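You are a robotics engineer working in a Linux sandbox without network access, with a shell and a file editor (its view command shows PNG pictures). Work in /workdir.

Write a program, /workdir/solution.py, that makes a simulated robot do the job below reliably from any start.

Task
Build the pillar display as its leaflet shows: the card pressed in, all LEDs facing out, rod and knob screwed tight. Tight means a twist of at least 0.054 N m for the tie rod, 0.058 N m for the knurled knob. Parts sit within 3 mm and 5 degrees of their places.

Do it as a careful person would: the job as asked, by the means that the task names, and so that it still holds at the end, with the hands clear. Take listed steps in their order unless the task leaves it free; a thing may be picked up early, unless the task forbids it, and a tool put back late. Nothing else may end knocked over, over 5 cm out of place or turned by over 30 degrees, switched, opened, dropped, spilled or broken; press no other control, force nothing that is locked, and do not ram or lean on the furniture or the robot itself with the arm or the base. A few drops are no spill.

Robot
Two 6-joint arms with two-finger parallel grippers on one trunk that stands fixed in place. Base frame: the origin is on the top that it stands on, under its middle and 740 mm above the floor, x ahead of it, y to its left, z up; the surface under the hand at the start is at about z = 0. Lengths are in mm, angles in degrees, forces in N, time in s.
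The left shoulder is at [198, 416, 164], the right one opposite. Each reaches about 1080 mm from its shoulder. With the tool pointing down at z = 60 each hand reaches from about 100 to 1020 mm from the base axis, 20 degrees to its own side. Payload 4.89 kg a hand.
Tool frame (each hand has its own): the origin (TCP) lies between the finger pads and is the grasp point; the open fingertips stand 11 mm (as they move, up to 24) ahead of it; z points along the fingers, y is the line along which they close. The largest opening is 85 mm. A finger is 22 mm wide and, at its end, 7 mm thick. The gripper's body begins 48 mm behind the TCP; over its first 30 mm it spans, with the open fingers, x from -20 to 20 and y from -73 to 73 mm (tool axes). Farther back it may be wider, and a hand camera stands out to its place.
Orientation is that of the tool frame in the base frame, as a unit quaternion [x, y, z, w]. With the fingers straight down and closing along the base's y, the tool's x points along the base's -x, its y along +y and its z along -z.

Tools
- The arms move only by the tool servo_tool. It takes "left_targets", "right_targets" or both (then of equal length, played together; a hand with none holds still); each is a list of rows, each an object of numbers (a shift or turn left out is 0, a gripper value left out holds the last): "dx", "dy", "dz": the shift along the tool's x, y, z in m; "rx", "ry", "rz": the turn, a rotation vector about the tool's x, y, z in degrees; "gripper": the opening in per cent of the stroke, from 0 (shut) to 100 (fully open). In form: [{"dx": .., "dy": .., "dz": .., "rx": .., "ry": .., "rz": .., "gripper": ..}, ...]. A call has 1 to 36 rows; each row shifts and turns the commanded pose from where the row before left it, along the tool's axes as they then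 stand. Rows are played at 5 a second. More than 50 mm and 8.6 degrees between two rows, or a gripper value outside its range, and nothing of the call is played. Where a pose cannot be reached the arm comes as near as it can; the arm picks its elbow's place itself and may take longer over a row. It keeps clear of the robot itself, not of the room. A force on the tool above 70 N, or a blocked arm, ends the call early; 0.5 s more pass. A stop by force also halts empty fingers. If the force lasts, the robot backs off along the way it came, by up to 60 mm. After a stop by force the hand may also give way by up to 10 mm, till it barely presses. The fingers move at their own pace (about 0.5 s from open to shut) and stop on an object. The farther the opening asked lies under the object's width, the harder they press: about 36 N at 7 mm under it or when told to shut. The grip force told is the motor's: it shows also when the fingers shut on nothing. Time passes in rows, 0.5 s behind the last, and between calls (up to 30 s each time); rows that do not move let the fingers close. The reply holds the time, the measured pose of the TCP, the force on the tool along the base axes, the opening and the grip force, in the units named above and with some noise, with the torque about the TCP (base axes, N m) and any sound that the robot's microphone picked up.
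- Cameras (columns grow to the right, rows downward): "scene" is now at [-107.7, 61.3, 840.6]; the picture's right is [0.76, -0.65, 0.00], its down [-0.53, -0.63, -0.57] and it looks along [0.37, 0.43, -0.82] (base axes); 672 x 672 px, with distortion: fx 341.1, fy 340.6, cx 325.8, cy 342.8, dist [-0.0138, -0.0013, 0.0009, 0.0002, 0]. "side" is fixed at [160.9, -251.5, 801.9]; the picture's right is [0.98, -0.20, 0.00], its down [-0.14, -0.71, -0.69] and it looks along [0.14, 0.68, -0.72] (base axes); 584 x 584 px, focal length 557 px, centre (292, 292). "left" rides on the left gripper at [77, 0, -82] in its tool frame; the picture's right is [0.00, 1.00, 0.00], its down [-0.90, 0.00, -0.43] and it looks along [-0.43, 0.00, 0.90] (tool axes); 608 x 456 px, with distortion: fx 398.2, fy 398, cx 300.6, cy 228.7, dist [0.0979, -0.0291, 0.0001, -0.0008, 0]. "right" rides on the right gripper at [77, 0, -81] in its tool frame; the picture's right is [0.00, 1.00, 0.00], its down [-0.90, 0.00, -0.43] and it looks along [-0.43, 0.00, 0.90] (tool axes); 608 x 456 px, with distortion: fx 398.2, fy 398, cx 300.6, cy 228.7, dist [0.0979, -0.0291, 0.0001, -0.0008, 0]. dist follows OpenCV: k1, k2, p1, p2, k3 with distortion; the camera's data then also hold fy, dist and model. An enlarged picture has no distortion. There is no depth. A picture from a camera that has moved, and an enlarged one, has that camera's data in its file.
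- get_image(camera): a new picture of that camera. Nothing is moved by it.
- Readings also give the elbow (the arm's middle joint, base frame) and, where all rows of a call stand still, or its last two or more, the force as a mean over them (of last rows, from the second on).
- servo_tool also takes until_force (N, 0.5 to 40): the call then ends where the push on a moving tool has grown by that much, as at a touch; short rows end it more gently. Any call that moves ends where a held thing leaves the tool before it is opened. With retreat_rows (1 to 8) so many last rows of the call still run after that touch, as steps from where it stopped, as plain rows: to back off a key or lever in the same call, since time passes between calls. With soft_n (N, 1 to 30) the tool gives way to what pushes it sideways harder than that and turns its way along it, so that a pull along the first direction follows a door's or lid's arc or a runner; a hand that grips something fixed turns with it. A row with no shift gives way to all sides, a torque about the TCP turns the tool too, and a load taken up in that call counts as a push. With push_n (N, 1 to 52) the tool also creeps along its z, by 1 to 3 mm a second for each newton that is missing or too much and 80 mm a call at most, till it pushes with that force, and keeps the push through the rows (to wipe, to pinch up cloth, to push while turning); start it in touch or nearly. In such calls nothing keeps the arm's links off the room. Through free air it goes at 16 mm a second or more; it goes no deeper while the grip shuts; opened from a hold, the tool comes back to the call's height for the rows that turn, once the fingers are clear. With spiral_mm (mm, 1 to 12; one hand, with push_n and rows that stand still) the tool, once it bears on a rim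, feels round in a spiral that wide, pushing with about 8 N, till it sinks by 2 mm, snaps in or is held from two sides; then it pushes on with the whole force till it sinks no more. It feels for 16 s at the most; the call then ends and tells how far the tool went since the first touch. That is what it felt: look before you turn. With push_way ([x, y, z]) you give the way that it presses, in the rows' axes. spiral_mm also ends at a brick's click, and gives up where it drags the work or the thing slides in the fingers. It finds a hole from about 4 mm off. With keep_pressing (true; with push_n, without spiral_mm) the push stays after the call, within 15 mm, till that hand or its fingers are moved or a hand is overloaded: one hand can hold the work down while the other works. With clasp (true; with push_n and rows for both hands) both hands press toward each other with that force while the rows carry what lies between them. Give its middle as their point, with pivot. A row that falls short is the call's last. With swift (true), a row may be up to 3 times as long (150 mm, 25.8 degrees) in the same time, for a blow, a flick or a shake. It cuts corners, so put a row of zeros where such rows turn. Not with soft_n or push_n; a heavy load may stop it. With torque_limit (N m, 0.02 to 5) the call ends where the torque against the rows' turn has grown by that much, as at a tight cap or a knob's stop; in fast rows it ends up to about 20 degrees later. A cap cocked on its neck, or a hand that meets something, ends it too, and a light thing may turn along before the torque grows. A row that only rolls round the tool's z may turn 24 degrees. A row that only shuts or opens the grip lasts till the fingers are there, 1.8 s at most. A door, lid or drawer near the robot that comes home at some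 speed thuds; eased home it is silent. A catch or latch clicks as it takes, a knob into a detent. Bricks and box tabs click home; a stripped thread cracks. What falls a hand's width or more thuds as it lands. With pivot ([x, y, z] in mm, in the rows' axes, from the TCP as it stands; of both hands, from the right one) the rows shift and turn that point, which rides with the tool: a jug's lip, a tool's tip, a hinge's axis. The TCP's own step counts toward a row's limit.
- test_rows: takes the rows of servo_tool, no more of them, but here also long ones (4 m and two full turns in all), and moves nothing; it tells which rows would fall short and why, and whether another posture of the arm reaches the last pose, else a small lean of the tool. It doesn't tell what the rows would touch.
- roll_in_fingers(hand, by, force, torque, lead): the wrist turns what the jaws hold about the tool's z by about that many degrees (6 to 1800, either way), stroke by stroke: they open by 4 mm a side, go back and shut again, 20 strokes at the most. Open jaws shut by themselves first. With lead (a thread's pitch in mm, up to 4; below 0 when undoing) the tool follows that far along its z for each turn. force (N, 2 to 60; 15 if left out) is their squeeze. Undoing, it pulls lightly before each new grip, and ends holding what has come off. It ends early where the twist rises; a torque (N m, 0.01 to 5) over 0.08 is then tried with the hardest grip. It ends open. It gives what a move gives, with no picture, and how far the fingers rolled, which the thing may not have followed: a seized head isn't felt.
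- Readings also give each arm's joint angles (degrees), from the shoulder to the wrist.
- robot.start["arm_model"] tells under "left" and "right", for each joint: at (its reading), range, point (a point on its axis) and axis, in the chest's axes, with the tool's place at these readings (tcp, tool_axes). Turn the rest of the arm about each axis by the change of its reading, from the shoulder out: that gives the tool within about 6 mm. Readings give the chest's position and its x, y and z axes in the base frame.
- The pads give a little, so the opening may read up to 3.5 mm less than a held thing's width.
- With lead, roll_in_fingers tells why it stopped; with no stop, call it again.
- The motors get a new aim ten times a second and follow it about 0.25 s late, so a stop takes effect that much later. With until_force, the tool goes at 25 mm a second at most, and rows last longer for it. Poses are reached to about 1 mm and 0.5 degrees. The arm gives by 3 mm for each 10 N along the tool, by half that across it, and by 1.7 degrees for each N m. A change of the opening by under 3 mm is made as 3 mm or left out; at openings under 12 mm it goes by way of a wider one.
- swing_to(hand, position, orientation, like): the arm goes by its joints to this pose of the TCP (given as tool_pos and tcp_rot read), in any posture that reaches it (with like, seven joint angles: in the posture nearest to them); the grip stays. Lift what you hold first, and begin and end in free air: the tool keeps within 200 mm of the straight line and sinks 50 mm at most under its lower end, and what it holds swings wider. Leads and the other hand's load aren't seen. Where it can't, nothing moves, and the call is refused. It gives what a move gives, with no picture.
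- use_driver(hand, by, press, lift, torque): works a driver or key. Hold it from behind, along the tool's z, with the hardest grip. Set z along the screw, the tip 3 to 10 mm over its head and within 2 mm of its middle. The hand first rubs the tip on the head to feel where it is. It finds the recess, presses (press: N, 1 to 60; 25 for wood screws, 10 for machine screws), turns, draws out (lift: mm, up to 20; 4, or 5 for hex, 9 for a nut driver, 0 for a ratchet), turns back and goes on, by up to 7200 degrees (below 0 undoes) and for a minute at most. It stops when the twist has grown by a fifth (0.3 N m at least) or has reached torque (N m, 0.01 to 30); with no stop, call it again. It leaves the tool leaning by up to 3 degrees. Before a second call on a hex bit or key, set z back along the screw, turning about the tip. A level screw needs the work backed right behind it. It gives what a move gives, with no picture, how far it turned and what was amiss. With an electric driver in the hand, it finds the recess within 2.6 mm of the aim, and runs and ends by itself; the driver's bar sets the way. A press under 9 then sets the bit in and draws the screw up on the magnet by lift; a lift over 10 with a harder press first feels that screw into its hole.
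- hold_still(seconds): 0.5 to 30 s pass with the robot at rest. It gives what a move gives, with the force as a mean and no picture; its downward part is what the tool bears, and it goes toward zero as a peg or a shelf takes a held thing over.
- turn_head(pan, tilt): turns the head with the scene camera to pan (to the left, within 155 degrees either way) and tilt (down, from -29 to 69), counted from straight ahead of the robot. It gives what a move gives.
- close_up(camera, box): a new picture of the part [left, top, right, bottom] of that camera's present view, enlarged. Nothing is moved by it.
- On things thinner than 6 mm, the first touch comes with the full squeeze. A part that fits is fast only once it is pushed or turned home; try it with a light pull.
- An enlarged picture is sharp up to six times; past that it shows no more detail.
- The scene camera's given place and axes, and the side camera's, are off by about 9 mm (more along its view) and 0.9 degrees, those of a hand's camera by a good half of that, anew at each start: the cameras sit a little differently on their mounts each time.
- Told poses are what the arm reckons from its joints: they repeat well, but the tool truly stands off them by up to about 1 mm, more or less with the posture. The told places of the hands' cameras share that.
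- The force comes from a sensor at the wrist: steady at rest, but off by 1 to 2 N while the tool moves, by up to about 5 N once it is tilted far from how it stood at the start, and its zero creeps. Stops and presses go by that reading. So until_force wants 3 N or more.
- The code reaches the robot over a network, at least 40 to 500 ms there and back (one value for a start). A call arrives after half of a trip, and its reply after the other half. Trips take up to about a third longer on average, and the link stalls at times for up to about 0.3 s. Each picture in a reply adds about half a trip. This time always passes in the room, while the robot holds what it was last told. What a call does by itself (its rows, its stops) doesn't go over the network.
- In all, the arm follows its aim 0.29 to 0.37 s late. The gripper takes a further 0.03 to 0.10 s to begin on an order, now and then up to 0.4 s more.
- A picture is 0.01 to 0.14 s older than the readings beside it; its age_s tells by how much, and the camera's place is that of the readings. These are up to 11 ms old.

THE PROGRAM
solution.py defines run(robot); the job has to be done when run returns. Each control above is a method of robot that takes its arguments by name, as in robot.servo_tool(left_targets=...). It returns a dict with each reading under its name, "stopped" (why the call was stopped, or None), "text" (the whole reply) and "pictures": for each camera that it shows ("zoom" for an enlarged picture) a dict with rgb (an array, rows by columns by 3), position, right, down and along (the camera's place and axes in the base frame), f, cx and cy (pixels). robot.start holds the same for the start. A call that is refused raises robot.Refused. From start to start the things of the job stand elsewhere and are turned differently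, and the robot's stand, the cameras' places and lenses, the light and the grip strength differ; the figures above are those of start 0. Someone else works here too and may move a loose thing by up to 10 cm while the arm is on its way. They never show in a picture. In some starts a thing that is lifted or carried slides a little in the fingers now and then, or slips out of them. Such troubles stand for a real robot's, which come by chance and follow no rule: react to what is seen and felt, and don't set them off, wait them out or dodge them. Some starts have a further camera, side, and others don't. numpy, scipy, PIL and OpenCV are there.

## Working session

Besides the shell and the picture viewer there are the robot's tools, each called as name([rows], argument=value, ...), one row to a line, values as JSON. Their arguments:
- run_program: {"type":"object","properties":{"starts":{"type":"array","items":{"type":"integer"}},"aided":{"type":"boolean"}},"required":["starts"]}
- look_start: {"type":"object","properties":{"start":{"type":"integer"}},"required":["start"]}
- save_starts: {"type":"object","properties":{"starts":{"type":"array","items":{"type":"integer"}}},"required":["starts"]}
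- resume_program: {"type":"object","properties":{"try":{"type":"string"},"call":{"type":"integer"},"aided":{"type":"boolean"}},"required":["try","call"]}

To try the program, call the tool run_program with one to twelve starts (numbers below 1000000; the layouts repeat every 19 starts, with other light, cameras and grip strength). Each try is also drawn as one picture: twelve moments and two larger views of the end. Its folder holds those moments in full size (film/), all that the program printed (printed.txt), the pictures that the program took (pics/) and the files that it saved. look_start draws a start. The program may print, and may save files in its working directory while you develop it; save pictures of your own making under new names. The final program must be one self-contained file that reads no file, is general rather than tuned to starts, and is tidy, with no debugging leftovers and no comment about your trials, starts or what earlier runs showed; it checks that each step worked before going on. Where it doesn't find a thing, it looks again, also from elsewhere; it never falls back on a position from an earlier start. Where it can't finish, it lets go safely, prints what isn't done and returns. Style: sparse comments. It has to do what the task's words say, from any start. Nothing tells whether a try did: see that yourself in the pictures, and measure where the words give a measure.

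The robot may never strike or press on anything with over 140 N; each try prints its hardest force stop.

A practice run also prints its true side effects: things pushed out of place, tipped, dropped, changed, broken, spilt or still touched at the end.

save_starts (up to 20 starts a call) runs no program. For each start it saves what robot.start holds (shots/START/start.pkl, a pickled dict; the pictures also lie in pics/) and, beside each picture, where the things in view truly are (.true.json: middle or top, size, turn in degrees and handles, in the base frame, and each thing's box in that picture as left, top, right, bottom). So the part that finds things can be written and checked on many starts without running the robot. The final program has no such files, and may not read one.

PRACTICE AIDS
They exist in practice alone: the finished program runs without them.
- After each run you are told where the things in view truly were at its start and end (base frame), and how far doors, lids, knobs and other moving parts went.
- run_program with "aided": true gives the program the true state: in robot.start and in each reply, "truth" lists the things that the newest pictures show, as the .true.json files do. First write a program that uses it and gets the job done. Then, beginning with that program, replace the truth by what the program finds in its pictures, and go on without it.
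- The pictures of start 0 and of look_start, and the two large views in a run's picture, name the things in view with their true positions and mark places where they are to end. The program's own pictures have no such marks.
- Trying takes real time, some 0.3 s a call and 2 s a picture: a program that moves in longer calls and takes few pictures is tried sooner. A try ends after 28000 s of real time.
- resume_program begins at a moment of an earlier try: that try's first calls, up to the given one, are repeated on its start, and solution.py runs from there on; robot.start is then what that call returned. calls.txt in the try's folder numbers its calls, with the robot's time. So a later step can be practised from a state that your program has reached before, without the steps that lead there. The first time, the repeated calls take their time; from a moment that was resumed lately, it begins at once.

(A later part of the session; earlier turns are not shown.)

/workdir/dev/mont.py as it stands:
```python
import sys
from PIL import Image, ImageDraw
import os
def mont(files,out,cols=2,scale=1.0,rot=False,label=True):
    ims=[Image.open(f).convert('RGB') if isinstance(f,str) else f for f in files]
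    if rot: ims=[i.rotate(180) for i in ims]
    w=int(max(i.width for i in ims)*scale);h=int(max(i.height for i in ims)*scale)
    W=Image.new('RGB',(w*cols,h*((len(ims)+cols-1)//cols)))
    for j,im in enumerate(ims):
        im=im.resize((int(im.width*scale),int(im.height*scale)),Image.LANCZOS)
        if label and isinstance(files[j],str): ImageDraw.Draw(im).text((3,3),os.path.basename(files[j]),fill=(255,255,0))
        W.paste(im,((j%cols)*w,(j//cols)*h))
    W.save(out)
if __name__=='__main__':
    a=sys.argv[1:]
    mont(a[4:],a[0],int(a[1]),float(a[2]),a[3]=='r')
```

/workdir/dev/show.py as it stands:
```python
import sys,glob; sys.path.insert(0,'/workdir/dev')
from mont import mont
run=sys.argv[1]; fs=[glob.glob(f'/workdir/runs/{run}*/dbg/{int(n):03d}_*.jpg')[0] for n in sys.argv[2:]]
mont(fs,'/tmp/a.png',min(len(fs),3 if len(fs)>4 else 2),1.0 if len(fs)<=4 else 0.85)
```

run_program(starts=[64,68,70,71,73,74,75,58], aided=true)

```text
start 64: the program ran to its end; ended at 1499 s after 458 calls; force stops 0; side effects: none; picture: runs/038_start64/film.png
truly, at the start (base frame, mm): pillar base middle [418.0, -95.0, 21.0], turned 78.0 degrees; corner post middle [290.0, 220.0, 75.0], turned -76.0 degrees; corner post middle [303.0, 167.0, 75.0], turned -76.0 degrees; corner post middle [352.0, 236.0, 75.0], turned -76.0 degrees; corner post middle [366.0, 182.0, 75.0], turned -76.0 degrees; narrow led module middle [219.0, -266.0, 64.0], turned -82.0 degrees; narrow led module middle [273.0, -258.0, 64.0], turned -82.0 degrees; narrow led module middle [326.0, -250.0, 64.0], turned -82.0 degrees; narrow led module middle [380.0, -242.0, 64.0], turned -82.0 degrees; pillar cap middle [261.0, -435.0, 13.0], turned 17.0 degrees; player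 card middle [379.0, 129.0, 34.0], turned -76.0 degrees; tie rod middle [313.0, 115.0, 83.0], turned -76.0 degrees; knurled knob middle [181.0, -73.0, 9.0], turned 85.0 degrees; pillar leaflet middle [620.0, -73.0, 133.0], turned -90.0 degrees; side lock middle [409.0, -588.0, 16.0], turned -90.0 degrees; carrying handle middle [471.0, -620.0, 26.0], turned -90.0 degrees
truly, at the end (base frame, mm): pillar base middle [423.0, -79.0, 21.0], turned 173.0 degrees; corner post middle [465.0, -46.0, 85.0], turned -7.0 degrees; corner post middle [456.0, -121.0, 85.0], turned -7.0 degrees; corner post middle [391.0, -37.0, 85.0], turned -8.0 degrees; corner post middle [381.0, -111.0, 85.0], turned 83.0 degrees; narrow led module middle [461.0, -84.0, 94.0], turned 83.0 degrees; narrow led module middle [428.0, -42.0, 94.0], turned 173.0 degrees; narrow led module middle [386.0, -75.0, 94.0], turned -97.0 degrees; narrow led module middle [419.0, -117.0, 94.0], turned -7.0 degrees; pillar cap middle [423.0, -78.0, 161.0], turned 83.0 degrees; player card middle [421.0, -96.0, 65.0], turned 173.0 degrees; tie rod middle [423.0, -79.0, 105.0], turned -40.0 degrees; knurled knob middle [423.0, -79.0, 183.0], turned 101.0 degrees; pillar leaflet middle [624.0, -71.0, 133.0], turned -91.0 degrees; module holder middle [306.0, -257.0, 14.0], turned -79.0 degrees; post holder middle [335.0, 175.0, 14.0], turned -76.0 degrees
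Trying again: the rod slid 17 mm in the fingers.
Trying again: the right arm fell short.
Trying again: the knob left the fingers.
Trying again: the right arm fell short.
The pillar display is built.

start 68: the program ran to its end; ended at 848 s after 332 calls; force stops 0; side effects: none; picture: runs/038_start68/film.png
truly, at the start (base frame, mm): pillar base middle [299.0, 527.0, 21.0], turned 90.0 degrees; corner post middle [291.0, 751.0, 75.0], turned -93.0 degrees; corner post middle [288.0, 696.0, 75.0], turned -93.0 degrees; corner post middle [355.0, 748.0, 75.0], turned -93.0 degrees; corner post middle [352.0, 693.0, 75.0], turned -93.0 degrees; narrow led module middle [232.0, 382.0, 64.0], turned -98.0 degrees; narrow led module middle [285.0, 374.0, 64.0], turned -98.0 degrees; narrow led module middle [339.0, 367.0, 64.0], turned -98.0 degrees; narrow led module middle [392.0, 359.0, 64.0], turned -98.0 degrees; pillar cap middle [97.0, 219.0, 13.0], turned -119.0 degrees; player card middle [349.0, 638.0, 34.0], turned -93.0 degrees; tie rod middle [282.0, 643.0, 83.0], turned -93.0 degrees; knurled knob middle [405.0, 491.0, 9.0], turned -46.0 degrees; pillar leaflet middle [575.0, 575.0, 133.0], turned -90.0 degrees; carrying handle middle [421.0, -20.0, 26.0], turned -90.0 degrees; side lock middle [359.0, 12.0, 16.0], turned -90.0 degrees
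truly, at the end (base frame, mm): pillar base middle [299.0, 527.0, 21.0], turned 90.0 degrees; corner post middle [336.0, 490.0, 85.0], turned 180.0 degrees; corner post middle [336.0, 564.0, 85.0], turned -90.0 degrees; corner post middle [261.0, 490.0, 85.0], turned 180.0 degrees; corner post middle [261.0, 565.0, 85.0], turned -90.0 degrees; narrow led module middle [337.0, 527.0, 94.0], turned 89.0 degrees; narrow led module middle [299.0, 565.0, 94.0], turned 180.0 degrees; narrow led module middle [299.0, 489.0, 94.0], turned 1.0 degrees; narrow led module middle [261.0, 527.0, 94.0], turned -90.0 degrees; pillar cap middle [299.0, 527.0, 161.0], turned 90.0 degrees; player card middle [282.0, 527.0, 65.0], turned 90.0 degrees; tie rod middle [299.0, 527.0, 105.0], turned -128.0 degrees; knurled knob middle [405.0, 491.0, 9.0], turned -46.0 degrees; pillar leaflet middle [575.0, 575.0, 133.0], turned -90.0 degrees; module holder middle [313.0, 370.0, 14.0], turned -98.0 degrees; post holder middle [321.0, 695.0, 14.0], turned -93.0 degrees
Trying again: the left arm has no free path.
Trying again: the left arm has no free path.
Trying again: the left arm has no free path.
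Trying again: the left arm has no free path.
Trying again: the left arm has no free path.
Stopped: the left arm has no free path. Not done: knob

start 70: the program ran to its end; ended at 1071 s after 327 calls; force stops 0; side effects: none; picture: runs/038_start70/film.png
truly, at the start (base frame, mm): pillar base middle [210.0, 121.0, 21.0], turned -27.0 degrees; corner post middle [395.0, 304.0, 75.0], turned -89.0 degrees; corner post middle [396.0, 249.0, 75.0], turned -89.0 degrees; corner post middle [459.0, 305.0, 75.0], turned -89.0 degrees; corner post middle [460.0, 250.0, 75.0], turned -89.0 degrees; narrow led module middle [303.0, -74.0, 64.0], turned -87.0 degrees; narrow led module middle [357.0, -71.0, 64.0], turned -87.0 degrees; narrow led module middle [411.0, -68.0, 64.0], turned -87.0 degrees; narrow led module middle [465.0, -65.0, 64.0], turned -87.0 degrees; pillar cap middle [197.0, -219.0, 13.0], turned -175.0 degrees; player card middle [462.0, 195.0, 34.0], turned -89.0 degrees; tie rod middle [395.0, 195.0, 83.0], turned -89.0 degrees; knurled knob middle [454.0, 117.0, 9.0], turned 18.0 degrees; pillar leaflet middle [622.0, 137.0, 133.0], turned -91.0 degrees; module holder middle [384.0, -70.0, 14.0], turned -87.0 degrees; post holder middle [428.0, 249.0, 14.0], turned -89.0 degrees
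truly, at the end (base frame, mm): pillar base middle [210.0, 120.0, 21.0], turned -27.0 degrees; corner post middle [260.0, 137.0, 85.0], turned -118.0 degrees; corner post middle [225.0, 70.0, 85.0], turned -117.0 degrees; corner post middle [159.0, 104.0, 85.0], turned -118.0 degrees; corner post middle [194.0, 171.0, 85.0], turned -117.0 degrees; narrow led module middle [192.0, 87.0, 94.0], turned -28.0 degrees; narrow led module middle [242.0, 103.0, 94.0], turned 63.0 degrees; narrow led module middle [227.0, 154.0, 94.0], turned 152.0 degrees; narrow led module middle [176.0, 138.0, 94.0], turned -117.0 degrees; pillar cap middle [209.0, 120.0, 161.0], turned -117.0 degrees; player card middle [218.0, 135.0, 65.0], turned -27.0 degrees; tie rod middle [210.0, 121.0, 105.0], turned -70.0 degrees; knurled knob middle [210.0, 121.0, 183.0], turned -34.0 degrees; post holder middle [429.0, 249.0, 14.0], turned -89.0 degrees; module holder middle [384.0, -70.0, 14.0], turned -87.0 degrees; pillar leaflet middle [622.0, 137.0, 133.0], turned -91.0 degrees
The pillar display is built.

start 71: the program ran to its end; ended at 1683 s after 677 calls; force stops 1, the hardest at 84 N; side effects: none; picture: runs/038_start71/film.png
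truly, at the start (base frame, mm): pillar base middle [218.0, 65.0, 21.0], turned -93.0 degrees; corner post middle [197.0, 319.0, 75.0], turned -77.0 degrees; corner post middle [209.0, 266.0, 75.0], turned -77.0 degrees; corner post middle [259.0, 334.0, 75.0], turned -77.0 degrees; corner post middle [271.0, 280.0, 75.0], turned -77.0 degrees; narrow led module middle [132.0, -146.0, 64.0], turned -64.0 degrees; narrow led module middle [181.0, -122.0, 64.0], turned -64.0 degrees; narrow led module middle [229.0, -98.0, 64.0], turned -64.0 degrees; narrow led module middle [278.0, -74.0, 64.0], turned -64.0 degrees; pillar cap middle [174.0, -307.0, 13.0], turned 175.0 degrees; player card middle [284.0, 227.0, 34.0], turned -77.0 degrees; tie rod middle [218.0, 213.0, 83.0], turned -77.0 degrees; knurled knob middle [364.0, -294.0, 9.0], turned 134.0 degrees; pillar leaflet middle [475.0, 24.0, 133.0], turned -97.0 degrees; carrying handle middle [421.0, -470.0, 26.0], turned -90.0 degrees; side lock middle [359.0, -438.0, 16.0], turned -90.0 degrees
truly, at the end (base frame, mm): pillar base middle [249.0, 61.0, 21.0], turned -57.0 degrees; corner post middle [260.0, 113.0, 85.0], turned 32.0 degrees; corner post middle [237.0, 9.0, 85.0], turned -57.0 degrees; corner post middle [300.0, 50.0, 85.0], turned -147.0 degrees; corner post middle [197.0, 72.0, 85.0], turned -147.0 degrees; narrow led module middle [269.0, 28.0, 94.0], turned 33.0 degrees; narrow led module middle [216.0, 40.0, 94.0], turned -57.0 degrees; narrow led module middle [280.0, 81.0, 94.0], turned 122.0 degrees; narrow led module middle [228.0, 92.0, 94.0], turned -147.0 degrees; pillar cap middle [249.0, 61.0, 161.0], turned -57.0 degrees; player card middle [263.0, 70.0, 65.0], turned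 -58.0 degrees; tie rod middle [249.0, 61.0, 105.0], turned -50.0 degrees; knurled knob middle [249.0, 61.0, 183.0], turned 99.0 degrees; pillar leaflet middle [477.0, 21.0, 133.0], turned -97.0 degrees; module holder middle [205.0, -110.0, 14.0], turned -64.0 degrees; post holder middle [240.0, 273.0, 14.0], turned -77.0 degrees
Trying again: the post left the fingers.
Trying again: the cap does not go in.
Trying again: the cap does not go in.
Trying again: the left arm fell short.
Trying again: the left arm fell short.
Trying again: the left arm fell short.
Trying again: the left arm fell short.
Trying again: the left arm was stopped: stopped in row 6 (left hand): the force on the tool passed its limit at 84 N (the readings are from after the stop); the commanded pose is now the measured one.
Trying again: the base has to be looked at again.
Trying again: the base stands otherwise than it was thought to.
The pillar display is built.

start 73: the program ran to its end; ended at 191 s after 68 calls; force stops 0; side effects: none; picture: runs/038_start73/film.png
truly, at the start (base frame, mm): pillar base middle [252.0, -52.0, 21.0], turned 79.0 degrees; corner post middle [307.0, 201.0, 75.0], turned -130.0 degrees; corner post middle [272.0, 159.0, 75.0], turned -130.0 degrees; corner post middle [356.0, 160.0, 75.0], turned -130.0 degrees; corner post middle [321.0, 118.0, 75.0], turned -130.0 degrees; narrow led module middle [206.0, -206.0, 64.0], turned -104.0 degrees; narrow led module middle [259.0, -219.0, 64.0], turned -104.0 degrees; narrow led module middle [311.0, -232.0, 64.0], turned -104.0 degrees; narrow led module middle [364.0, -245.0, 64.0], turned -104.0 degrees; pillar cap middle [414.0, -379.0, 13.0], turned -179.0 degrees; player card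 middle [286.0, 76.0, 34.0], turned -130.0 degrees; tie rod middle [235.0, 120.0, 83.0], turned -130.0 degrees; knurled knob middle [371.0, -75.0, 9.0], turned -19.0 degrees; pillar leaflet middle [536.0, 0.0, 133.0], turned -89.0 degrees; carrying handle middle [421.0, -570.0, 26.0], turned -90.0 degrees; side lock middle [359.0, -538.0, 16.0], turned -90.0 degrees
truly, at the end (base frame, mm): pillar base middle [252.0, -52.0, 21.0], turned 79.0 degrees; corner post middle [307.0, 201.0, 75.0], turned -130.0 degrees; corner post middle [272.0, 159.0, 75.0], turned -130.0 degrees; corner post middle [356.0, 160.0, 75.0], turned -130.0 degrees; corner post middle [321.0, 118.0, 75.0], turned -130.0 degrees; narrow led module middle [206.0, -206.0, 64.0], turned -104.0 degrees; narrow led module middle [259.0, -219.0, 64.0], turned -104.0 degrees; narrow led module middle [311.0, -232.0, 64.0], turned -104.0 degrees; narrow led module middle [364.0, -245.0, 64.0], turned -104.0 degrees; pillar cap middle [414.0, -379.0, 13.0], turned -179.0 degrees; player card middle [235.0, -53.0, 68.0], turned 79.0 degrees; tie rod middle [235.0, 120.0, 83.0], turned -130.0 degrees; knurled knob middle [371.0, -75.0, 9.0], turned -19.0 degrees; module holder middle [285.0, -226.0, 14.0], turned -104.0 degrees; post holder middle [296.0, 139.0, 14.0], turned -130.0 degrees; pillar leaflet middle [536.0, 0.0, 133.0], turned -89.0 degrees
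Trying again: the right arm fell short.
Trying again: no place to look from.
Trying again: no place to look from.
Trying again: no place to look from.
Trying again: no place to look from.
Trying again: no place to look from.
Trying again: no place to look from.
Trying again: no place to look from.
Stopped: the card cannot be set down. Not done: card, tie rod, corner post, corner post, corner post, corner post, LED module, LED module, LED module, LED module, cap, knob

start 74: the program ran to its end; ended at 1179 s after 405 calls; force stops 0; side effects: none; picture: runs/038_start74/film.png
truly, at the start (base frame, mm): pillar base middle [229.0, 222.0, 21.0], turned -39.0 degrees; corner post middle [422.0, 313.0, 75.0], turned -101.0 degrees; corner post middle [412.0, 258.0, 75.0], turned -101.0 degrees; corner post middle [485.0, 301.0, 75.0], turned -101.0 degrees; corner post middle [475.0, 247.0, 75.0], turned -101.0 degrees; narrow led module middle [200.0, 36.0, 64.0], turned -84.0 degrees; narrow led module middle [254.0, 42.0, 64.0], turned -84.0 degrees; narrow led module middle [308.0, 48.0, 64.0], turned -84.0 degrees; narrow led module middle [362.0, 54.0, 64.0], turned -84.0 degrees; pillar cap middle [449.0, -213.0, 13.0], turned -63.0 degrees; player card middle [465.0, 192.0, 34.0], turned -101.0 degrees; tie rod middle [399.0, 207.0, 83.0], turned -101.0 degrees; knurled knob middle [234.0, -83.0, 9.0], turned 17.0 degrees; post holder middle [443.0, 253.0, 14.0], turned -101.0 degrees; pillar leaflet middle [624.0, 140.0, 133.0], turned -90.0 degrees; module holder middle [281.0, 45.0, 14.0], turned -84.0 degrees
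truly, at the end (base frame, mm): pillar base middle [229.0, 222.0, 21.0], turned -39.0 degrees; corner post middle [282.0, 228.0, 85.0], turned -128.0 degrees; corner post middle [235.0, 169.0, 85.0], turned -129.0 degrees; corner post middle [223.0, 275.0, 85.0], turned -128.0 degrees; corner post middle [176.0, 216.0, 85.0], turned -128.0 degrees; narrow led module middle [258.0, 198.0, 94.0], turned 52.0 degrees; narrow led module middle [206.0, 192.0, 94.0], turned -38.0 degrees; narrow led module middle [252.0, 252.0, 94.0], turned 141.0 degrees; narrow led module middle [199.0, 245.0, 94.0], turned -129.0 degrees; pillar cap middle [228.0, 222.0, 161.0], turned 52.0 degrees; player card middle [240.0, 235.0, 65.0], turned -38.0 degrees; tie rod middle [229.0, 222.0, 105.0], turned -114.0 degrees; knurled knob middle [229.0, 222.0, 183.0], turned -10.0 degrees; module holder middle [281.0, 45.0, 14.0], turned -84.0 degrees; post holder middle [444.0, 253.0, 14.0], turned -101.0 degrees; pillar leaflet middle [624.0, 140.0, 133.0], turned -90.0 degrees
Trying again: the rod slid 17 mm in the fingers.
Trying again: the rod stands otherwise than it was thought to.
Trying again: the module left the fingers.
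Trying again: the cap left the fingers.
The pillar display is built.

start 75: the program ran to its end; ended at 1046 s after 332 calls; force stops 0; side effects: none; picture: runs/038_start75/film.png
truly, at the start (base frame, mm): pillar base middle [390.0, 468.0, 21.0], turned 73.0 degrees; corner post middle [422.0, 743.0, 75.0], turned -106.0 degrees; corner post middle [407.0, 690.0, 75.0], turned -106.0 degrees; corner post middle [483.0, 726.0, 75.0], turned -106.0 degrees; corner post middle [468.0, 673.0, 75.0], turned -106.0 degrees; narrow led module middle [253.0, 302.0, 64.0], turned -93.0 degrees; narrow led module middle [307.0, 299.0, 64.0], turned -93.0 degrees; narrow led module middle [361.0, 296.0, 64.0], turned -93.0 degrees; narrow led module middle [414.0, 293.0, 64.0], turned -93.0 degrees; pillar cap middle [374.0, 116.0, 13.0], turned 78.0 degrees; player card middle [454.0, 620.0, 34.0], turned -106.0 degrees; tie rod middle [390.0, 639.0, 83.0], turned -106.0 degrees; knurled knob middle [222.0, 97.0, 9.0], turned 0.0 degrees; pillar leaflet middle [624.0, 490.0, 133.0], turned -90.0 degrees; carrying handle middle [471.0, -70.0, 26.0], turned -90.0 degrees; side lock middle [409.0, -38.0, 16.0], turned -90.0 degrees
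truly, at the end (base frame, mm): pillar base middle [390.0, 468.0, 21.0], turned 73.0 degrees; corner post middle [437.0, 494.0, 85.0], turned -16.0 degrees; corner post middle [415.0, 422.0, 85.0], turned 162.0 degrees; corner post middle [344.0, 443.0, 85.0], turned -108.0 degrees; corner post middle [365.0, 515.0, 85.0], turned -105.0 degrees; narrow led module middle [401.0, 505.0, 94.0], turned 162.0 degrees; narrow led module middle [426.0, 457.0, 94.0], turned 74.0 degrees; narrow led module middle [379.0, 432.0, 94.0], turned -16.0 degrees; narrow led module middle [354.0, 479.0, 94.0], turned -107.0 degrees; pillar cap middle [391.0, 469.0, 161.0], turned 163.0 degrees; player card middle [374.0, 473.0, 65.0], turned 73.0 degrees; tie rod middle [390.0, 468.0, 105.0], turned -151.0 degrees; knurled knob middle [390.0, 468.0, 183.0], turned 92.0 degrees; pillar leaflet middle [624.0, 490.0, 133.0], turned -90.0 degrees; module holder middle [334.0, 297.0, 14.0], turned -93.0 degrees; post holder middle [438.0, 681.0, 14.0], turned -106.0 degrees
Trying again: the rack stands otherwise than it was thought to.
The pillar display is built.

start 58: the program ran to its end; ended at 3376 s after 1500 calls; force stops 0; side effects: none; picture: runs/038_start58/film.png
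truly, at the start (base frame, mm): pillar base middle [257.0, -7.0, 21.0], turned -76.0 degrees; corner post middle [175.0, 256.0, 75.0], turned -71.0 degrees; corner post middle [194.0, 205.0, 75.0], turned -71.0 degrees; corner post middle [236.0, 278.0, 75.0], turned -71.0 degrees; corner post middle [254.0, 226.0, 75.0], turned -71.0 degrees; narrow led module middle [242.0, -229.0, 64.0], turned -88.0 degrees; narrow led module middle [296.0, -227.0, 64.0], turned -88.0 degrees; narrow led module middle [350.0, -225.0, 64.0], turned -88.0 degrees; narrow led module middle [404.0, -223.0, 64.0], turned -88.0 degrees; pillar cap middle [208.0, -375.0, 13.0], turned -81.0 degrees; player card middle [273.0, 174.0, 34.0], turned -71.0 degrees; tie rod middle [209.0, 154.0, 83.0], turned -71.0 degrees; knurled knob middle [120.0, -109.0, 9.0], turned 37.0 degrees; pillar leaflet middle [562.0, 93.0, 133.0], turned -87.0 degrees; carrying handle middle [421.0, -570.0, 26.0], turned -90.0 degrees; side lock middle [359.0, -538.0, 16.0], turned -90.0 degrees
truly, at the end (base frame, mm): pillar base middle [257.0, -8.0, 21.0], turned -76.0 degrees; corner post middle [176.0, 256.0, 75.0], turned -67.0 degrees; corner post middle [194.0, 204.0, 75.0], turned -70.0 degrees; corner post middle [235.0, 278.0, 75.0], turned -70.0 degrees; corner post middle [254.0, 226.0, 75.0], turned -70.0 degrees; narrow led module middle [242.0, -229.0, 64.0], turned -88.0 degrees; narrow led module middle [296.0, -227.0, 64.0], turned -88.0 degrees; narrow led module middle [350.0, -225.0, 64.0], turned -88.0 degrees; narrow led module middle [404.0, -223.0, 64.0], turned -88.0 degrees; pillar cap middle [208.0, -375.0, 13.0], turned -81.0 degrees; player card middle [274.0, -4.0,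 65.0], turned -76.0 degrees; tie rod middle [257.0, -8.0, 105.0], turned -69.0 degrees; knurled knob middle [120.0, -109.0, 9.0], turned 37.0 degrees; post holder middle [224.0, 215.0, 14.0], turned -70.0 degrees; pillar leaflet middle [562.0, 93.0, 133.0], turned -87.0 degrees
Trying again: no place to look from.
Trying again: no place to look from.
Trying again: no place to look from.
Trying again: no place to look from.
Trying again: no place to look from.
Trying again: no place to look from.
Trying again: no place to look from.
Trying again: no place to look from.
Trying again: no place to look from.
Trying again: no place to look from.
Trying again: no place to look from.
Trying again: no place to look from.
Trying again: no place to look from.
Trying again: no place to look from.
Trying again: no place to look from.
Trying again: no place to look from.
Trying again: no place to look from.
Trying again: no place to look from.
Trying again: no place to look from.
Trying again: no place to look from.
Trying again: no place to look from.
Trying again: no place to look from.
Trying again: no place to look from.
Trying again: no place to look from.
Trying again: no place to look from.
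Trying again: no place to look from.
Trying again: no place to look from.
Trying again: no place to look from.
Trying again: no place to look from.
Trying again: no place to look from.
Trying again: no place to look from.
Trying again: no place to look from.
Trying again: no place to look from.
Trying again: no place to look from.
Trying again: no place to look from.
Trying again: no place to look from.
Trying again: no place to look from.
Trying again: no place to look from.
Trying again: no place to look from.
Trying again: no place to look from.
Trying again: no place to look from.
Trying again: no place to look from.
Trying again: no place to look from.
Trying again: no place to look from.
Trying again: no place to look from.
Trying again: no place to look from.
Trying again: no place to look from.
Trying again: no place to look from.
Trying again: no place to look from.
Trying again: no place to look from.
Trying again: no place to look from.
Trying again: no place to look from.
Trying again: the right arm has no free path.
Trying again: the right arm has no free path.
Trying again: the right arm has no free path.
Trying again: the right arm has no free path.
Trying again: the right arm has no free path.
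Stopped: the right arm has no free path. Not done: corner post, corner post, corner post, corner post, LED module, LED module, LED module, LED module, cap, knob
```

```bash
cd /workdir; python3 dev/chk.py 038_start64; grep -n "fell short" -B4 -A2 runs/038_start64/log.txt | cut -c1-170; grep -n "reach" runs/038_start64/trace.txt | cut -c1-600
```

```text
== 038_start64
61 survey 10 [740. 500. -1480.] base 1.22 holder 1.24 rack 0.53 cap 1.31 knob 1.18
187 card 25 -1.0 snap [-4.03 -2.8 23.88]
219 hand rod 2 [-0.9 -0.2 -16.6 0.1 0.1 0. ] TRUE [0.6 0.9 -1.8] tilt 3 #20
219 trouble the rod slid 17 mm in the fingers
236 seated rod TRUE [-5.2 -1.8 -1. ] tilt 8 n=154 s=0.16 #24
286 far rod [317. 113.] 0.58 0.58 0.58 #25
312 near rod 0.70 TRUE [-0.2 0.1 -0.6] tilt 8 #26
312 found rod None True 24 [318.8 111.9 4.8 4.0 -9.8 -134.5] TRUE [-0.2 0.1 -0.6] tilt 8
325 pin2 rod 0.7 [-0.0 0.0 0.0 0.0 0. 0. ] TRUE [-0.2 0.1 -0.6] tilt 8 n=100 s=0.6 #27
336 hand rod 1 [3.0 1.9 -9.3 1.5 -1.5 0. ] TRUE [-1.9 -0.2 -12.7] tilt 9 #28
339 hand rod 2 [3.0 2.0 -9.1 1.5 -1.5 0. ] TRUE [-1.2 -0.7 -13.1] tilt 9 #29
349 hand rod 2 [-3.6 -3.6 -12.0 -1.6 1.6 0. ] TRUE [-0.4 0.9 -0.3] tilt 2 #32
928 hand cap 2 [-0.0 -0. -6.4 0. -0. -0. ] TRUE [-0.1 0.4 -0.5] tilt 1 #99
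983 trouble the right arm fell short
989 look base n=201 s=0.24 #108
991 dropped knob [412.23 -88.63 270.61]
995 trouble the knob left the fingers
1018 far knob [412. -89.] 0.10 0.00 0.00 #109
1058 far knob [181. -73.] 0.29 0.29 0.27 #110
1092 near knob 0.32 TRUE [-135. 4.7 77.1] tilt 0 #111
1135 far knob [642. -89.] 0.29 0.27 0.27 #112
1169 near knob 0.32 TRUE [-170.6 193.9 44.5] tilt 0 #113
1210 far knob [527. 111.] 0.34 0.28 0.27 #114
1240 trouble the right arm fell short
1268 far knob [412. -89.] 0.62 0.00 0.00 #115
1297 near knob 0.60 TRUE [-0.4 0.4 -0.1] tilt 0 #116
1297 found knob None True 0 [423.4 -78.1 179.6 2.8 0.1 6.7] TRUE [-0.5 -0.3 -0.1] tilt 0
1316 pin2 knob 0.5 [0.1 -0.0 -0.1 -0.8 -2.1 -0. ] TRUE [-0.5 -0.3 -0.1] tilt 0 n=154 s=0.6 #117
rolls [900, 900, 192, 1, 880, 900, 131, 0] locates 3 hops 0 end 1494 roll the twist at the wrist rose to
182-968 hand knob 1 [ 0.   -0.   -0.02  0.    0.   -0.  ] TRUE [0.4 0.5 0.2] tilt 1 n=97 s=0.00 [0. 0. 0. 0. 0. 0.] #106
183-974 over knob (0, 0) [-0.04  0.02 13.59 -0.11  0.24  0.1 ]
184-978 touch knob True [-0.25 -0.5   6.79 -0.02  0.16  0.1 ] [-0.4 -0.4  0.8] TRUE [-14.3  16.2  40.4] tilt 1
185-978 there base n=117 s=0.89 [-0.1   0.22  0.56  0.04  0.13 -0.06] #107
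186:983 trouble the right arm fell short
187-989 look base n=201 s=0.24 [ 7.28 -6.66  0.73  0.    0.    1.6 ] #108
188-991 dropped knob [412.23 -88.63 270.61]
--
192-1092 near knob 0.32 TRUE [-135.     4.7   77.1] tilt 0 #111
193-1135 far knob [642. -89.] 0.29 0.27 0.27 #112
194-1169 near knob 0.32 TRUE [-170.6  193.9   44.5] tilt 0 #113
195-1210 far knob [527. 111.] 0.34 0.28 0.27 #114
196:1240 trouble the right arm fell short
197-1268 far knob [412. -89.] 0.62 0.00 0.00 #115
198-1297 near knob 0.60 TRUE [-0.4  0.4 -0.1] tilt 0 #116
244:982.9 r 23 {} [418.9 -94.6 207.2] 27.3 [-7.4, 0.2, 3.4]   {'right hand out of reach, approached as far as the arm can': 'row 20 (row 20: joint 6 at its end (1 is at the shoulder); short by 1.0 mm and 5.0 degrees)', "right joints allow a turn about the tool's z of": [0.0, -350.0]}
```

```bash
cd /workdir && python3 dev/chk.py 038_start71 | cut -c1-110 | awk '!/over cap/' | head -40;  grep -n "reach\|limit" runs/038_start71/trace.txt runs/038_start73/trace.txt | cut -c1-520
```

```text
== 038_start71
54 survey 10 [690. 651. -1350.] base 0.43 holder 0.41 rack 0.45 cap 0.00 knob 1.15
174 eye left 3 [-5.63 -0.65 7.88 0.06 0.46 -0.13 -3.98 -2.77 -0.01 0.73] 0.32
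208 hand card 1 [0.0 -0.1 -4.4 -0. 0.0 0. ] TRUE [-1.3 0.4 5.3] tilt 0 #20
211 hand card 2 [-0.0 -0.1 -4.6 -0. 0.0 -0. ] TRUE [-1.8 0.3 4.6] tilt 1 #21
220 hand card 2 [-1.6 -0. 2.9 -0. 1.7 0. ] TRUE [-0.9 0.4 -1.5] tilt 2 #24
262 hand rod 2 [1.2 1.1 -0. 0.5 -0.5 0. ] TRUE [-0.3 0.2 -2.5] tilt 3 #29
488 hand post 2 [-0.3 0. -1.5 -0. 0.1 0. ] TRUE [-0.3 0.5 -1.7] tilt 0 #38
520 dropped post [208.64 265.7 56.4 ]
523 trouble the post left the fingers
536 far post [209. 266.] 0.68 0.67 0.41 #43
558 near post 0.45 TRUE [0.2 1.1 -0.7] tilt 0 #44
558 found post holder False 0 [206.2 266.9 5.1 0.3 1. -76.6] TRUE [0.2 1.1 -0.7] tilt 0
577 pin2 post 0.5 [0.6 2.0 -0. 0.1 -0.5 0.0] TRUE [0.2 2.7 -2.3] tilt 0 n=145 s=0.9 #46
675 look base n=437 s=0.47 #62
724 over module (1.6, 0) [0.5 0.2 128.3 0.0 -0.0 -0.3]
915 hand cap 1 [-0.0 0.0 -0.7 -0. -0. 0. ] TRUE [-0.4 0.3 -1.5] tilt 8 #100
922 hand cap 1 [-0.0 0.0 4.1 -0. -0. -0. ] TRUE [3.1 0. -7.7] tilt 28 #102
924 hand cap 2 [-0.0 0.0 3.6 -0. -0. -0. ] TRUE [3.1 0.1 -6.9] tilt 28 #103
1029 trouble the cap does not go in
1032 hand cap 1 [-0. -0.0 1.1 0. -0. 0. ] TRUE [1.6 -0.1 -8.2] tilt 17 #106
1146 trouble the cap does not go in
1152 hand cap 1 [0.0 0. -6.5 0. -0. 0. ] TRUE [-0.1 0. -1.6] tilt 8 #109
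1155 hand cap 2 [0.0 0. -6.5 0. -0. 0. ] TRUE [-0.3 -0.3 -1.9] tilt 8 #110
1246 trouble the left arm fell short
1266 trouble the left arm fell short
1286 trouble the left arm fell short
1306 trouble the left arm fell short
1309 trouble the left arm was stopped: stopped in row 6 (left hand): the force on the tool passed its limit at
1318 hand knob 1 [0.0 0.0 5.9 -0. 0. 0. ] TRUE [8.3 -9.2 -0.7] tilt 2 #128
1321 hand knob 2 [0.0 0.0 5.9 -0. 0. 0. ] TRUE [8.3 -9.4 -0.4] tilt 2 #129
1333 seated knob TRUE [8.9 -8. 0.5] tilt 0 n=142 s=0.37 #130
1351 far knob [432. 293.] 0.36 0.28 0.28 #131
1380 near knob 0.44 TRUE [0.4 1.3 0.8] tilt 0 #132
1380 found knob None False 0 [444.2 293.0 0. 0. 0. 60.6] TRUE [0.8 0.7 0.5] tilt 0
1419 look base n=234 s=0.18 #136
1446 trouble the base has to be looked at again
1453 look base n=234 s=0.54 #143
1453 trouble the base stands otherwise than it was thought to
1456 look base n=235 s=0.53 #144
runs/038_start71/trace.txt:429:1246.2 l 23 {} [211.7  72.3 208.6] 28.1 [2.2, 1.3, -0.1]   {'left hand out of reach, approached as far as the arm can': 'row 19 (row 19: joint 6 at its end (1 is at the shoulder); short by 2.0 mm and 4.0 degrees)', "left joints allow a turn about the tool's z of": [0.0, -350.0]}
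runs/038_start71/trace.txt:435:1266.2 l 23 {} [211.4  74.  209.8] 28.1 [1.2, 0.4, 3.4]   {'left hand out of reach, approached as far as the arm can': 'row 19 (row 19: joint 6 at its end (1 is at the shoulder); short by 1.0 mm and 4.0 degrees)', "left joints allow a turn about the tool's z of": [0.0, -350.0]}
runs/038_start71/trace.txt:441:1286.0 l 23 {} [211.1  73.4 209.8] 28.1 [0.3, 0.8, 3.2]   {'left hand out of reach, approached as far as the arm can': 'row 19 (row 19: joint 6 at its end (1 is at the shoulder); short by 1.0 mm and 4.0 degrees)', "left joints allow a turn about the tool's z of": [0.0, -350.0]}
runs/038_start71/trace.txt:447:1305.9 l 23 {} [211.   74.2 209.5] 27.5 [1.1, -0.9, 2.6]   {'left hand out of reach, approached as far as the arm can': 'row 19 (row 19: joint 6 at its end (1 is at the shoulder); short by 1.0 mm and 4.0 degrees)', "left joints allow a turn about the tool's z of": [0.0, -350.0]}
runs/038_start71/trace.txt:448:1308.7 l 30 {} [228.2  32.6 206.1] 27.2 [-6.2, 2.2, -2.9] stopped in row 6 (left hand): the force on the tool passed its limit at 84 N (the readings are from after the   {"left joints allow a turn about the tool's z of": [20.0, -320.0], 'stops so far': '1, the hardest at 84 N', 'stopped in row 6 (left hand)': 'the force on the tool passed its limit at 84 N (the readings are from after the stop); the commanded pose is now the measured one'}
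```

```bash
cd /workdir && tail -22 runs/038_start73/log.txt | cut -c1-150 | head -16; tail -9 runs/038_start73/trace.txt | cut -c1-330; echo; tail -9 runs/038_start68/log.txt | cut -c1-150;  echo; grep -n "choose post" -A14 runs/038_start58/log.txt | head -32 | cut -c1-130; tail -8 runs/038_start58/log.txt | cut -c1-130
```

```text
136 pin card 0.00 [-1.92 -0.03 -0.07 -0.97  0.13 -0.03] TRUE [ 1.3 -0.5  0.8] tilt 1 n=124 s=0.84 [-1.86  0.38 -0.07 -0.97  0.13 -0.03] #11
142 seize card False 6.6 [-0.05 -0.28  0.29 -0.16  0.35  0.18] [0.84 0.18 1.65]
145 hand card 1 [ 0.2   0.01  0.34  0.   -0.09  0.  ] TRUE [ 1.6 -0.5 -0.4] tilt 1 n=95 s=0.00 [0. 0. 0. 0. 0. 0.] #12
153 look base n=206 s=0.86 [ 0.25 -0.2   0.49  0.    0.   -0.01] #13
153 orient base 0 0.86 0.86
153 orient base 90 0.71 0.33
153 orient base 180 0.70 0.21
153 orient base 270 0.70 0.21
153 hand card 1 [ 0.15 -0.   -0.05  0.   -0.    0.  ] TRUE [ 1.6 -0.2  0.1] tilt 0 n=100 s=0.00 [0. 0. 0. 0. 0. 0.] #14
158 over card (0, 0) [ 0.   -0.4  11.43  0.18 -0.06  0.22]
161 touch card True [-0.25  0.2   5.42  0.22 -0.12 -0.04] [-0.8 -0.9  0.2] TRUE [  1.7 -22.3  37.2] tilt 0
161 there base n=190 s=0.81 [-0.12  0.13  0.05 -0.12 -0.26  0.06] #15
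163 card 15 5.4 None [-0.6 -0.6  0.2]
164 card 25 4.6 None [-0.7 -2.6 -0.8]
168 trouble the right arm fell short
168 trouble no place to look from
159.9 r 8 {'until_force': 6} [236.9 -44.8  98.6] 6.6 [-1.3, -1.2, 0.6] stopped in row 4 (right hand): the force on the tool changed by as much as was asked; the commanded pose now l  {"right joints allow a turn about the tool's z of": [20.0, -330.0], 'stopped in row 4 (right hand)': "the force on the tool changed by as much as w
161.0 r 6 {'until_force': 6} [236.7 -44.9  98.5] 6.6 [-0.8, -0.9, 0.2] stopped in row 3 (right hand): the force on the tool changed by as much as was asked; the commanded pose now l  {"right joints allow a turn about the tool's z of": [20.0, -330.0], 'stopped in row 3 (right hand)': "the force on the tool changed by as much as w
162.6 r 8 {'until_force': 15} [236.7 -44.9  98.5] 6.6 [-0.6, -0.6, 0.2] stopped in row 4 (right hand): the force on the tool changed by as much as was asked; the commanded pose now l  {"right joints allow a turn about the tool's z of": [20.0, -330.0], 'stopped in row 4 (right hand)': "the force on the tool changed by as much as 
164.5 r 10 {'until_force': 25} [236.6 -45.4  97.7] 6.6 [-0.7, -2.6, -0.8] stopped in row 6 (right hand): the force on the tool changed by as much as was asked; the commanded pose now l  {"right joints allow a turn about the tool's z of": [20.0, -330.0], 'stopped in row 6 (right hand)': "the force on the tool changed by as much a
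167.6 r 12 {'until_force': 38} [236.6 -46.8  86.6] 6.6 [-4.9, -11.9, 23.6]   {"right joints allow a turn about the tool's z of": [20.0, -330.0]}
185.2 r 12 {'until_force': 5} [236.3 -46.   85. ] 6.6 [-2.8, -1.3, -1.5] stopped in row 2 (right hand): the force on the tool changed by as much as was asked; the commanded pose now l  {"right joints allow a turn about the tool's z of": [20.0, -330.0], 'stopped in row 2 (right hand)': "the force on the tool changed by as much as
186.3 r 13 {'until_force': 5} [236.2 -45.9  85. ] 6.6 [-3.9, -3.3, 1.0] stopped in row 2 (right hand): the force on the tool changed by as much as was asked; the commanded pose now l  {"right joints allow a turn about the tool's z of": [20.0, -330.0], 'stopped in row 2 (right hand)': "the force on the tool changed by as much as 
187.9 r 1 {} [236.2 -45.9  84.9] 14.7 [-0.7, -0.5, -0.4]   {"right joints allow a turn about the tool's z of": [20.0, -330.0]}
191.4 r 14 {} [236.2 -46.8 259.7] 14.7 [-0.3, -0.6, -1.1]   {"right joints allow a turn about the tool's z of": [20.0, -330.0]}

829 trouble the left arm has no free path
829 choose knob left 3.9 base [  0.   0. 174.] 28 0
832 look knob n=132 s=0.62 [-0.02 -0.44  0.    0.    0.    0.  ] #95
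834 trouble the left arm has no free path
834 choose knob left 4.0 base [  0.   0. 174.] 28 0
838 look knob n=132 s=0.62 [0.02 0.04 0.   0.   0.   0.  ] #96
839 trouble the left arm has no free path
839 choose knob left 3.9 base [  0.   0. 174.] 28 0
843 look knob n=132 s=0.60 [-0.05 -0.03  0.    0.    0.    0.  ] #97

54:390 choose post right 0.5 base [38. 38. 14.] 15 0
55-395 look holder n=90 s=0.94 [ 0.03  0.08 -0.34  0.    0.    0.  ] #25
56-401 pin post 0.00 [-0.51  0.15 -0.14 -0.03 -0.19 -0.1 ] TRUE [ 1.2 -0.3  1. ] tilt 0 n=119 s=0.96 [-0.59  0.16 -0.14 -0.03 -0.1
57-410 seize post False 15.2 [-0.05  0.24 -0.22 -0.14 -0.16  0.04] [ 0.01 -0.67  0.39]
58-413 hand post 1 [ 0.1  -0.   -0.34 -0.   -0.15 -0.  ] TRUE [ 1.2 -0.6  0.8] tilt 0 n=104 s=0.00 [0. 0. 0. 0. 0. 0.] #27
59-457 trouble no place to look from
60-500 trouble no place to look from
61-542 trouble no place to look from
62-585 trouble no place to look from
63-590 look holder n=64 s=0.93 [-0.42  0.05 -0.45  0.    0.   -0.05] #28
64-590 hand post 1 [-0.1   0.   -0.12 -0.   -0.01  0.  ] TRUE [1.1 0.5 1.1] tilt 0 n=104 s=0.00 [0. 0. 0. 0. 0. 0.] #29
65-596 over post (0, 0) [-0.49 -0.28 29.04 -0.03  0.28  0.19]
66-600 touch post True [-0.97 -0.5  -0.36 -0.13  0.22  0.1 ] [0.  0.  0.3] TRUE [56.8  0.4  1.5] tilt 0
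67-600 there holder n=27 s=0.87 [ 0.02  0.02 -0.42 -0.03 -0.09 -0.04] #30
68-605 seated post TRUE [ 0.7 -0.1  1.1] tilt 0 n=119 s=0.95 [-0.61 -0.6  -0.02  0.02 -0.26  0.31] #31
69:605 choose post right 0.6 base [38. 38. 14.] 15 0
70-614 look holder n=90 s=0.94 [ 0.57  0.08 -0.65  0.    0.    0.07] #32
71-619 pin post 0.00 [-0.88 -0.63 -0.08  0.01 -0.16  0.31] TRUE [1.2 0.5 1.4] tilt 0 n=119 s=0.95 [-0.95 -0.64 -0.08  0.01 -0.16  
72-626 seize post False 15.2 [-0.43 -0.03  0.27 -0.03 -0.06  0.13] [ 0.25 -0.35  0.67]
73-629 hand post 1 [ 0.11  0.   -0.03  0.   -0.08  0.  ] TRUE [ 1.1 -0.2  0.8] tilt 0 n=104 s=0.00 [0. 0. 0. 0. 0. 0.] #34
74-675 trouble no place to look from
75-721 trouble no place to look from
76-767 trouble no place to look from
77-811 trouble no place to look from
78-816 look holder n=58 s=0.84 [-0.64  0.01  0.15  0.    0.   -0.02] #35
79-816 hand post 1 [-0.13  0.   -0.04  0.    0.04  0.  ] TRUE [1.9 0.  0.3] tilt 0 n=104 s=0.00 [0. 0. 0. 0. 0. 0.] #36
80-822 over post (0, 0) [ 0.91 -0.09 29.02 -0.06 -0.11 -0.26]
81-825 touch post True [ 0.19 -0.22 -0.87 -0.13 -0.01 -0.  ] [ 0.1 -0.1  0.7] TRUE [57.   0.4  1.1] tilt 0
82-825 there holder n=27 s=0.87 [-0.06  0.01 -0.85 -0.02 -0.08 -0.08] #37
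83-829 seated post TRUE [1.9 0.5 0.6] tilt 0 n=119 s=0.96 [ 0.89 -0.27 -0.79  0.01 -0.18  0.37] #38
84:829 choose post right 0.6 base [38. 38. 14.] 15 0
85-837 look holder n=90 s=0.95 [ 0.51 -0.13 -1.27  0.    0.   -0.03] #39
3345 choose post right 0.6 base [38. 38. 14.] 15 0
3349 look holder n=88 s=0.95 [ 0.05  0.01 -0.34  0.    0.    0.01] #119
3355 trouble the right arm has no free path
3355 choose post right 0.6 base [38. 38. 14.] 15 0
3359 look holder n=87 s=0.96 [-0.13 -0.28 -0.74  0.    0.   -0.  ] #120
3365 trouble the right arm has no free path
3365 choose post right 0.6 base [38. 38. 14.] 15 0
3368 look holder n=88 s=0.96 [ 0.01  0.16 -0.44  0.    0.   -0.  ] #121
```

```bash
cd /workdir && grep -n "choose cap" -A16 runs/038_start71/log.txt | head -24 | cut -c1-150; python3 dev/show.py 038_start71 99 100 101 102 106 109
```

```text
166:885 choose cap left 1.2 base [  0.   0. 148.] 34 14
167-902 look cap n=138 s=0.88 [-2.88  1.93  2.31  0.    0.    0.19] #98
168-902 orient cap 0 0.88 0.88
169-907 pin cap 0.00 [ 0.34  0.4  -0.   -0.   -0.06  0.04] TRUE [-1.4 -1.3 -2.3] tilt 0 n=139 s=0.80 [ 0.34  0.4  -0.   -0.   -0.06  0.04] #99
170-913 seize cap False 34.0 [ 0.17 -0.64 -0.2   0.27  0.03  0.09] [-1.37 -0.3   0.66]
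171-915 hand cap 1 [-0.01  0.01 -0.73 -0.   -0.    0.  ] TRUE [-0.4  0.3 -1.5] tilt 8 n=107 s=0.00 [0. 0. 0. 0. 0. 0.] #100
172-922 look base n=254 s=0.78 [ 0.34 -3.24  1.63  0.    0.   -0.06] #101
173-922 hand cap 1 [-0.01  0.07  4.12 -0.   -0.   -0.  ] TRUE [ 3.1  0.  -7.7] tilt 28 n=107 s=0.00 [0. 0. 0. 0. 0. 0.] #102
174-924 hand cap 2 [-0.01  0.07  3.69 -0.   -0.   -0.  ] TRUE [ 3.1  0.1 -6.9] tilt 28 n=107 s=0.00 [0. 0. 0. 0. 0. 0.] #103
175-930 over cap (0, 0) [ 0.18 -0.17 40.14 -0.06 -0.14 -0.22]
176-932 touch cap True [-0.32 -0.37 37.34 -0.06 -0.14 -0.22] [-1.1 -0.3 -1.2] TRUE [  4.3 -57.6  75.5] tilt 28
177-932 there base n=125 s=0.86 [-0.95 -0.28  0.74  0.02  0.04 -0.01] #104
178-936 over cap (1.8, 0.0) [ 0.58 -0.17 39.84 -0.   -0.14  0.26]
179-938 touch cap True [ 1.03 -0.02 38.16 -0.08  0.1   0.27] [-1.2 -2.   0.3] TRUE [ 1.8 -0.9 -7.3] tilt 29
180-941 over cap (0.9000000000000002, 1.5588457268119895) [ 1.18 -0.33 40.95  0.13  0.03 -0.  ]
181-944 touch cap True [ 1.07  1.22 37.68 -0.05  0.51 -0.14] [-1.5 -2.   0.1] TRUE [ 1.8 -2.1 -6.8] tilt 29
182-947 over cap (-0.8999999999999996, 1.5588457268119897) [-0.05  0.23 40.83  0.04 -0.39 -0.07]
```

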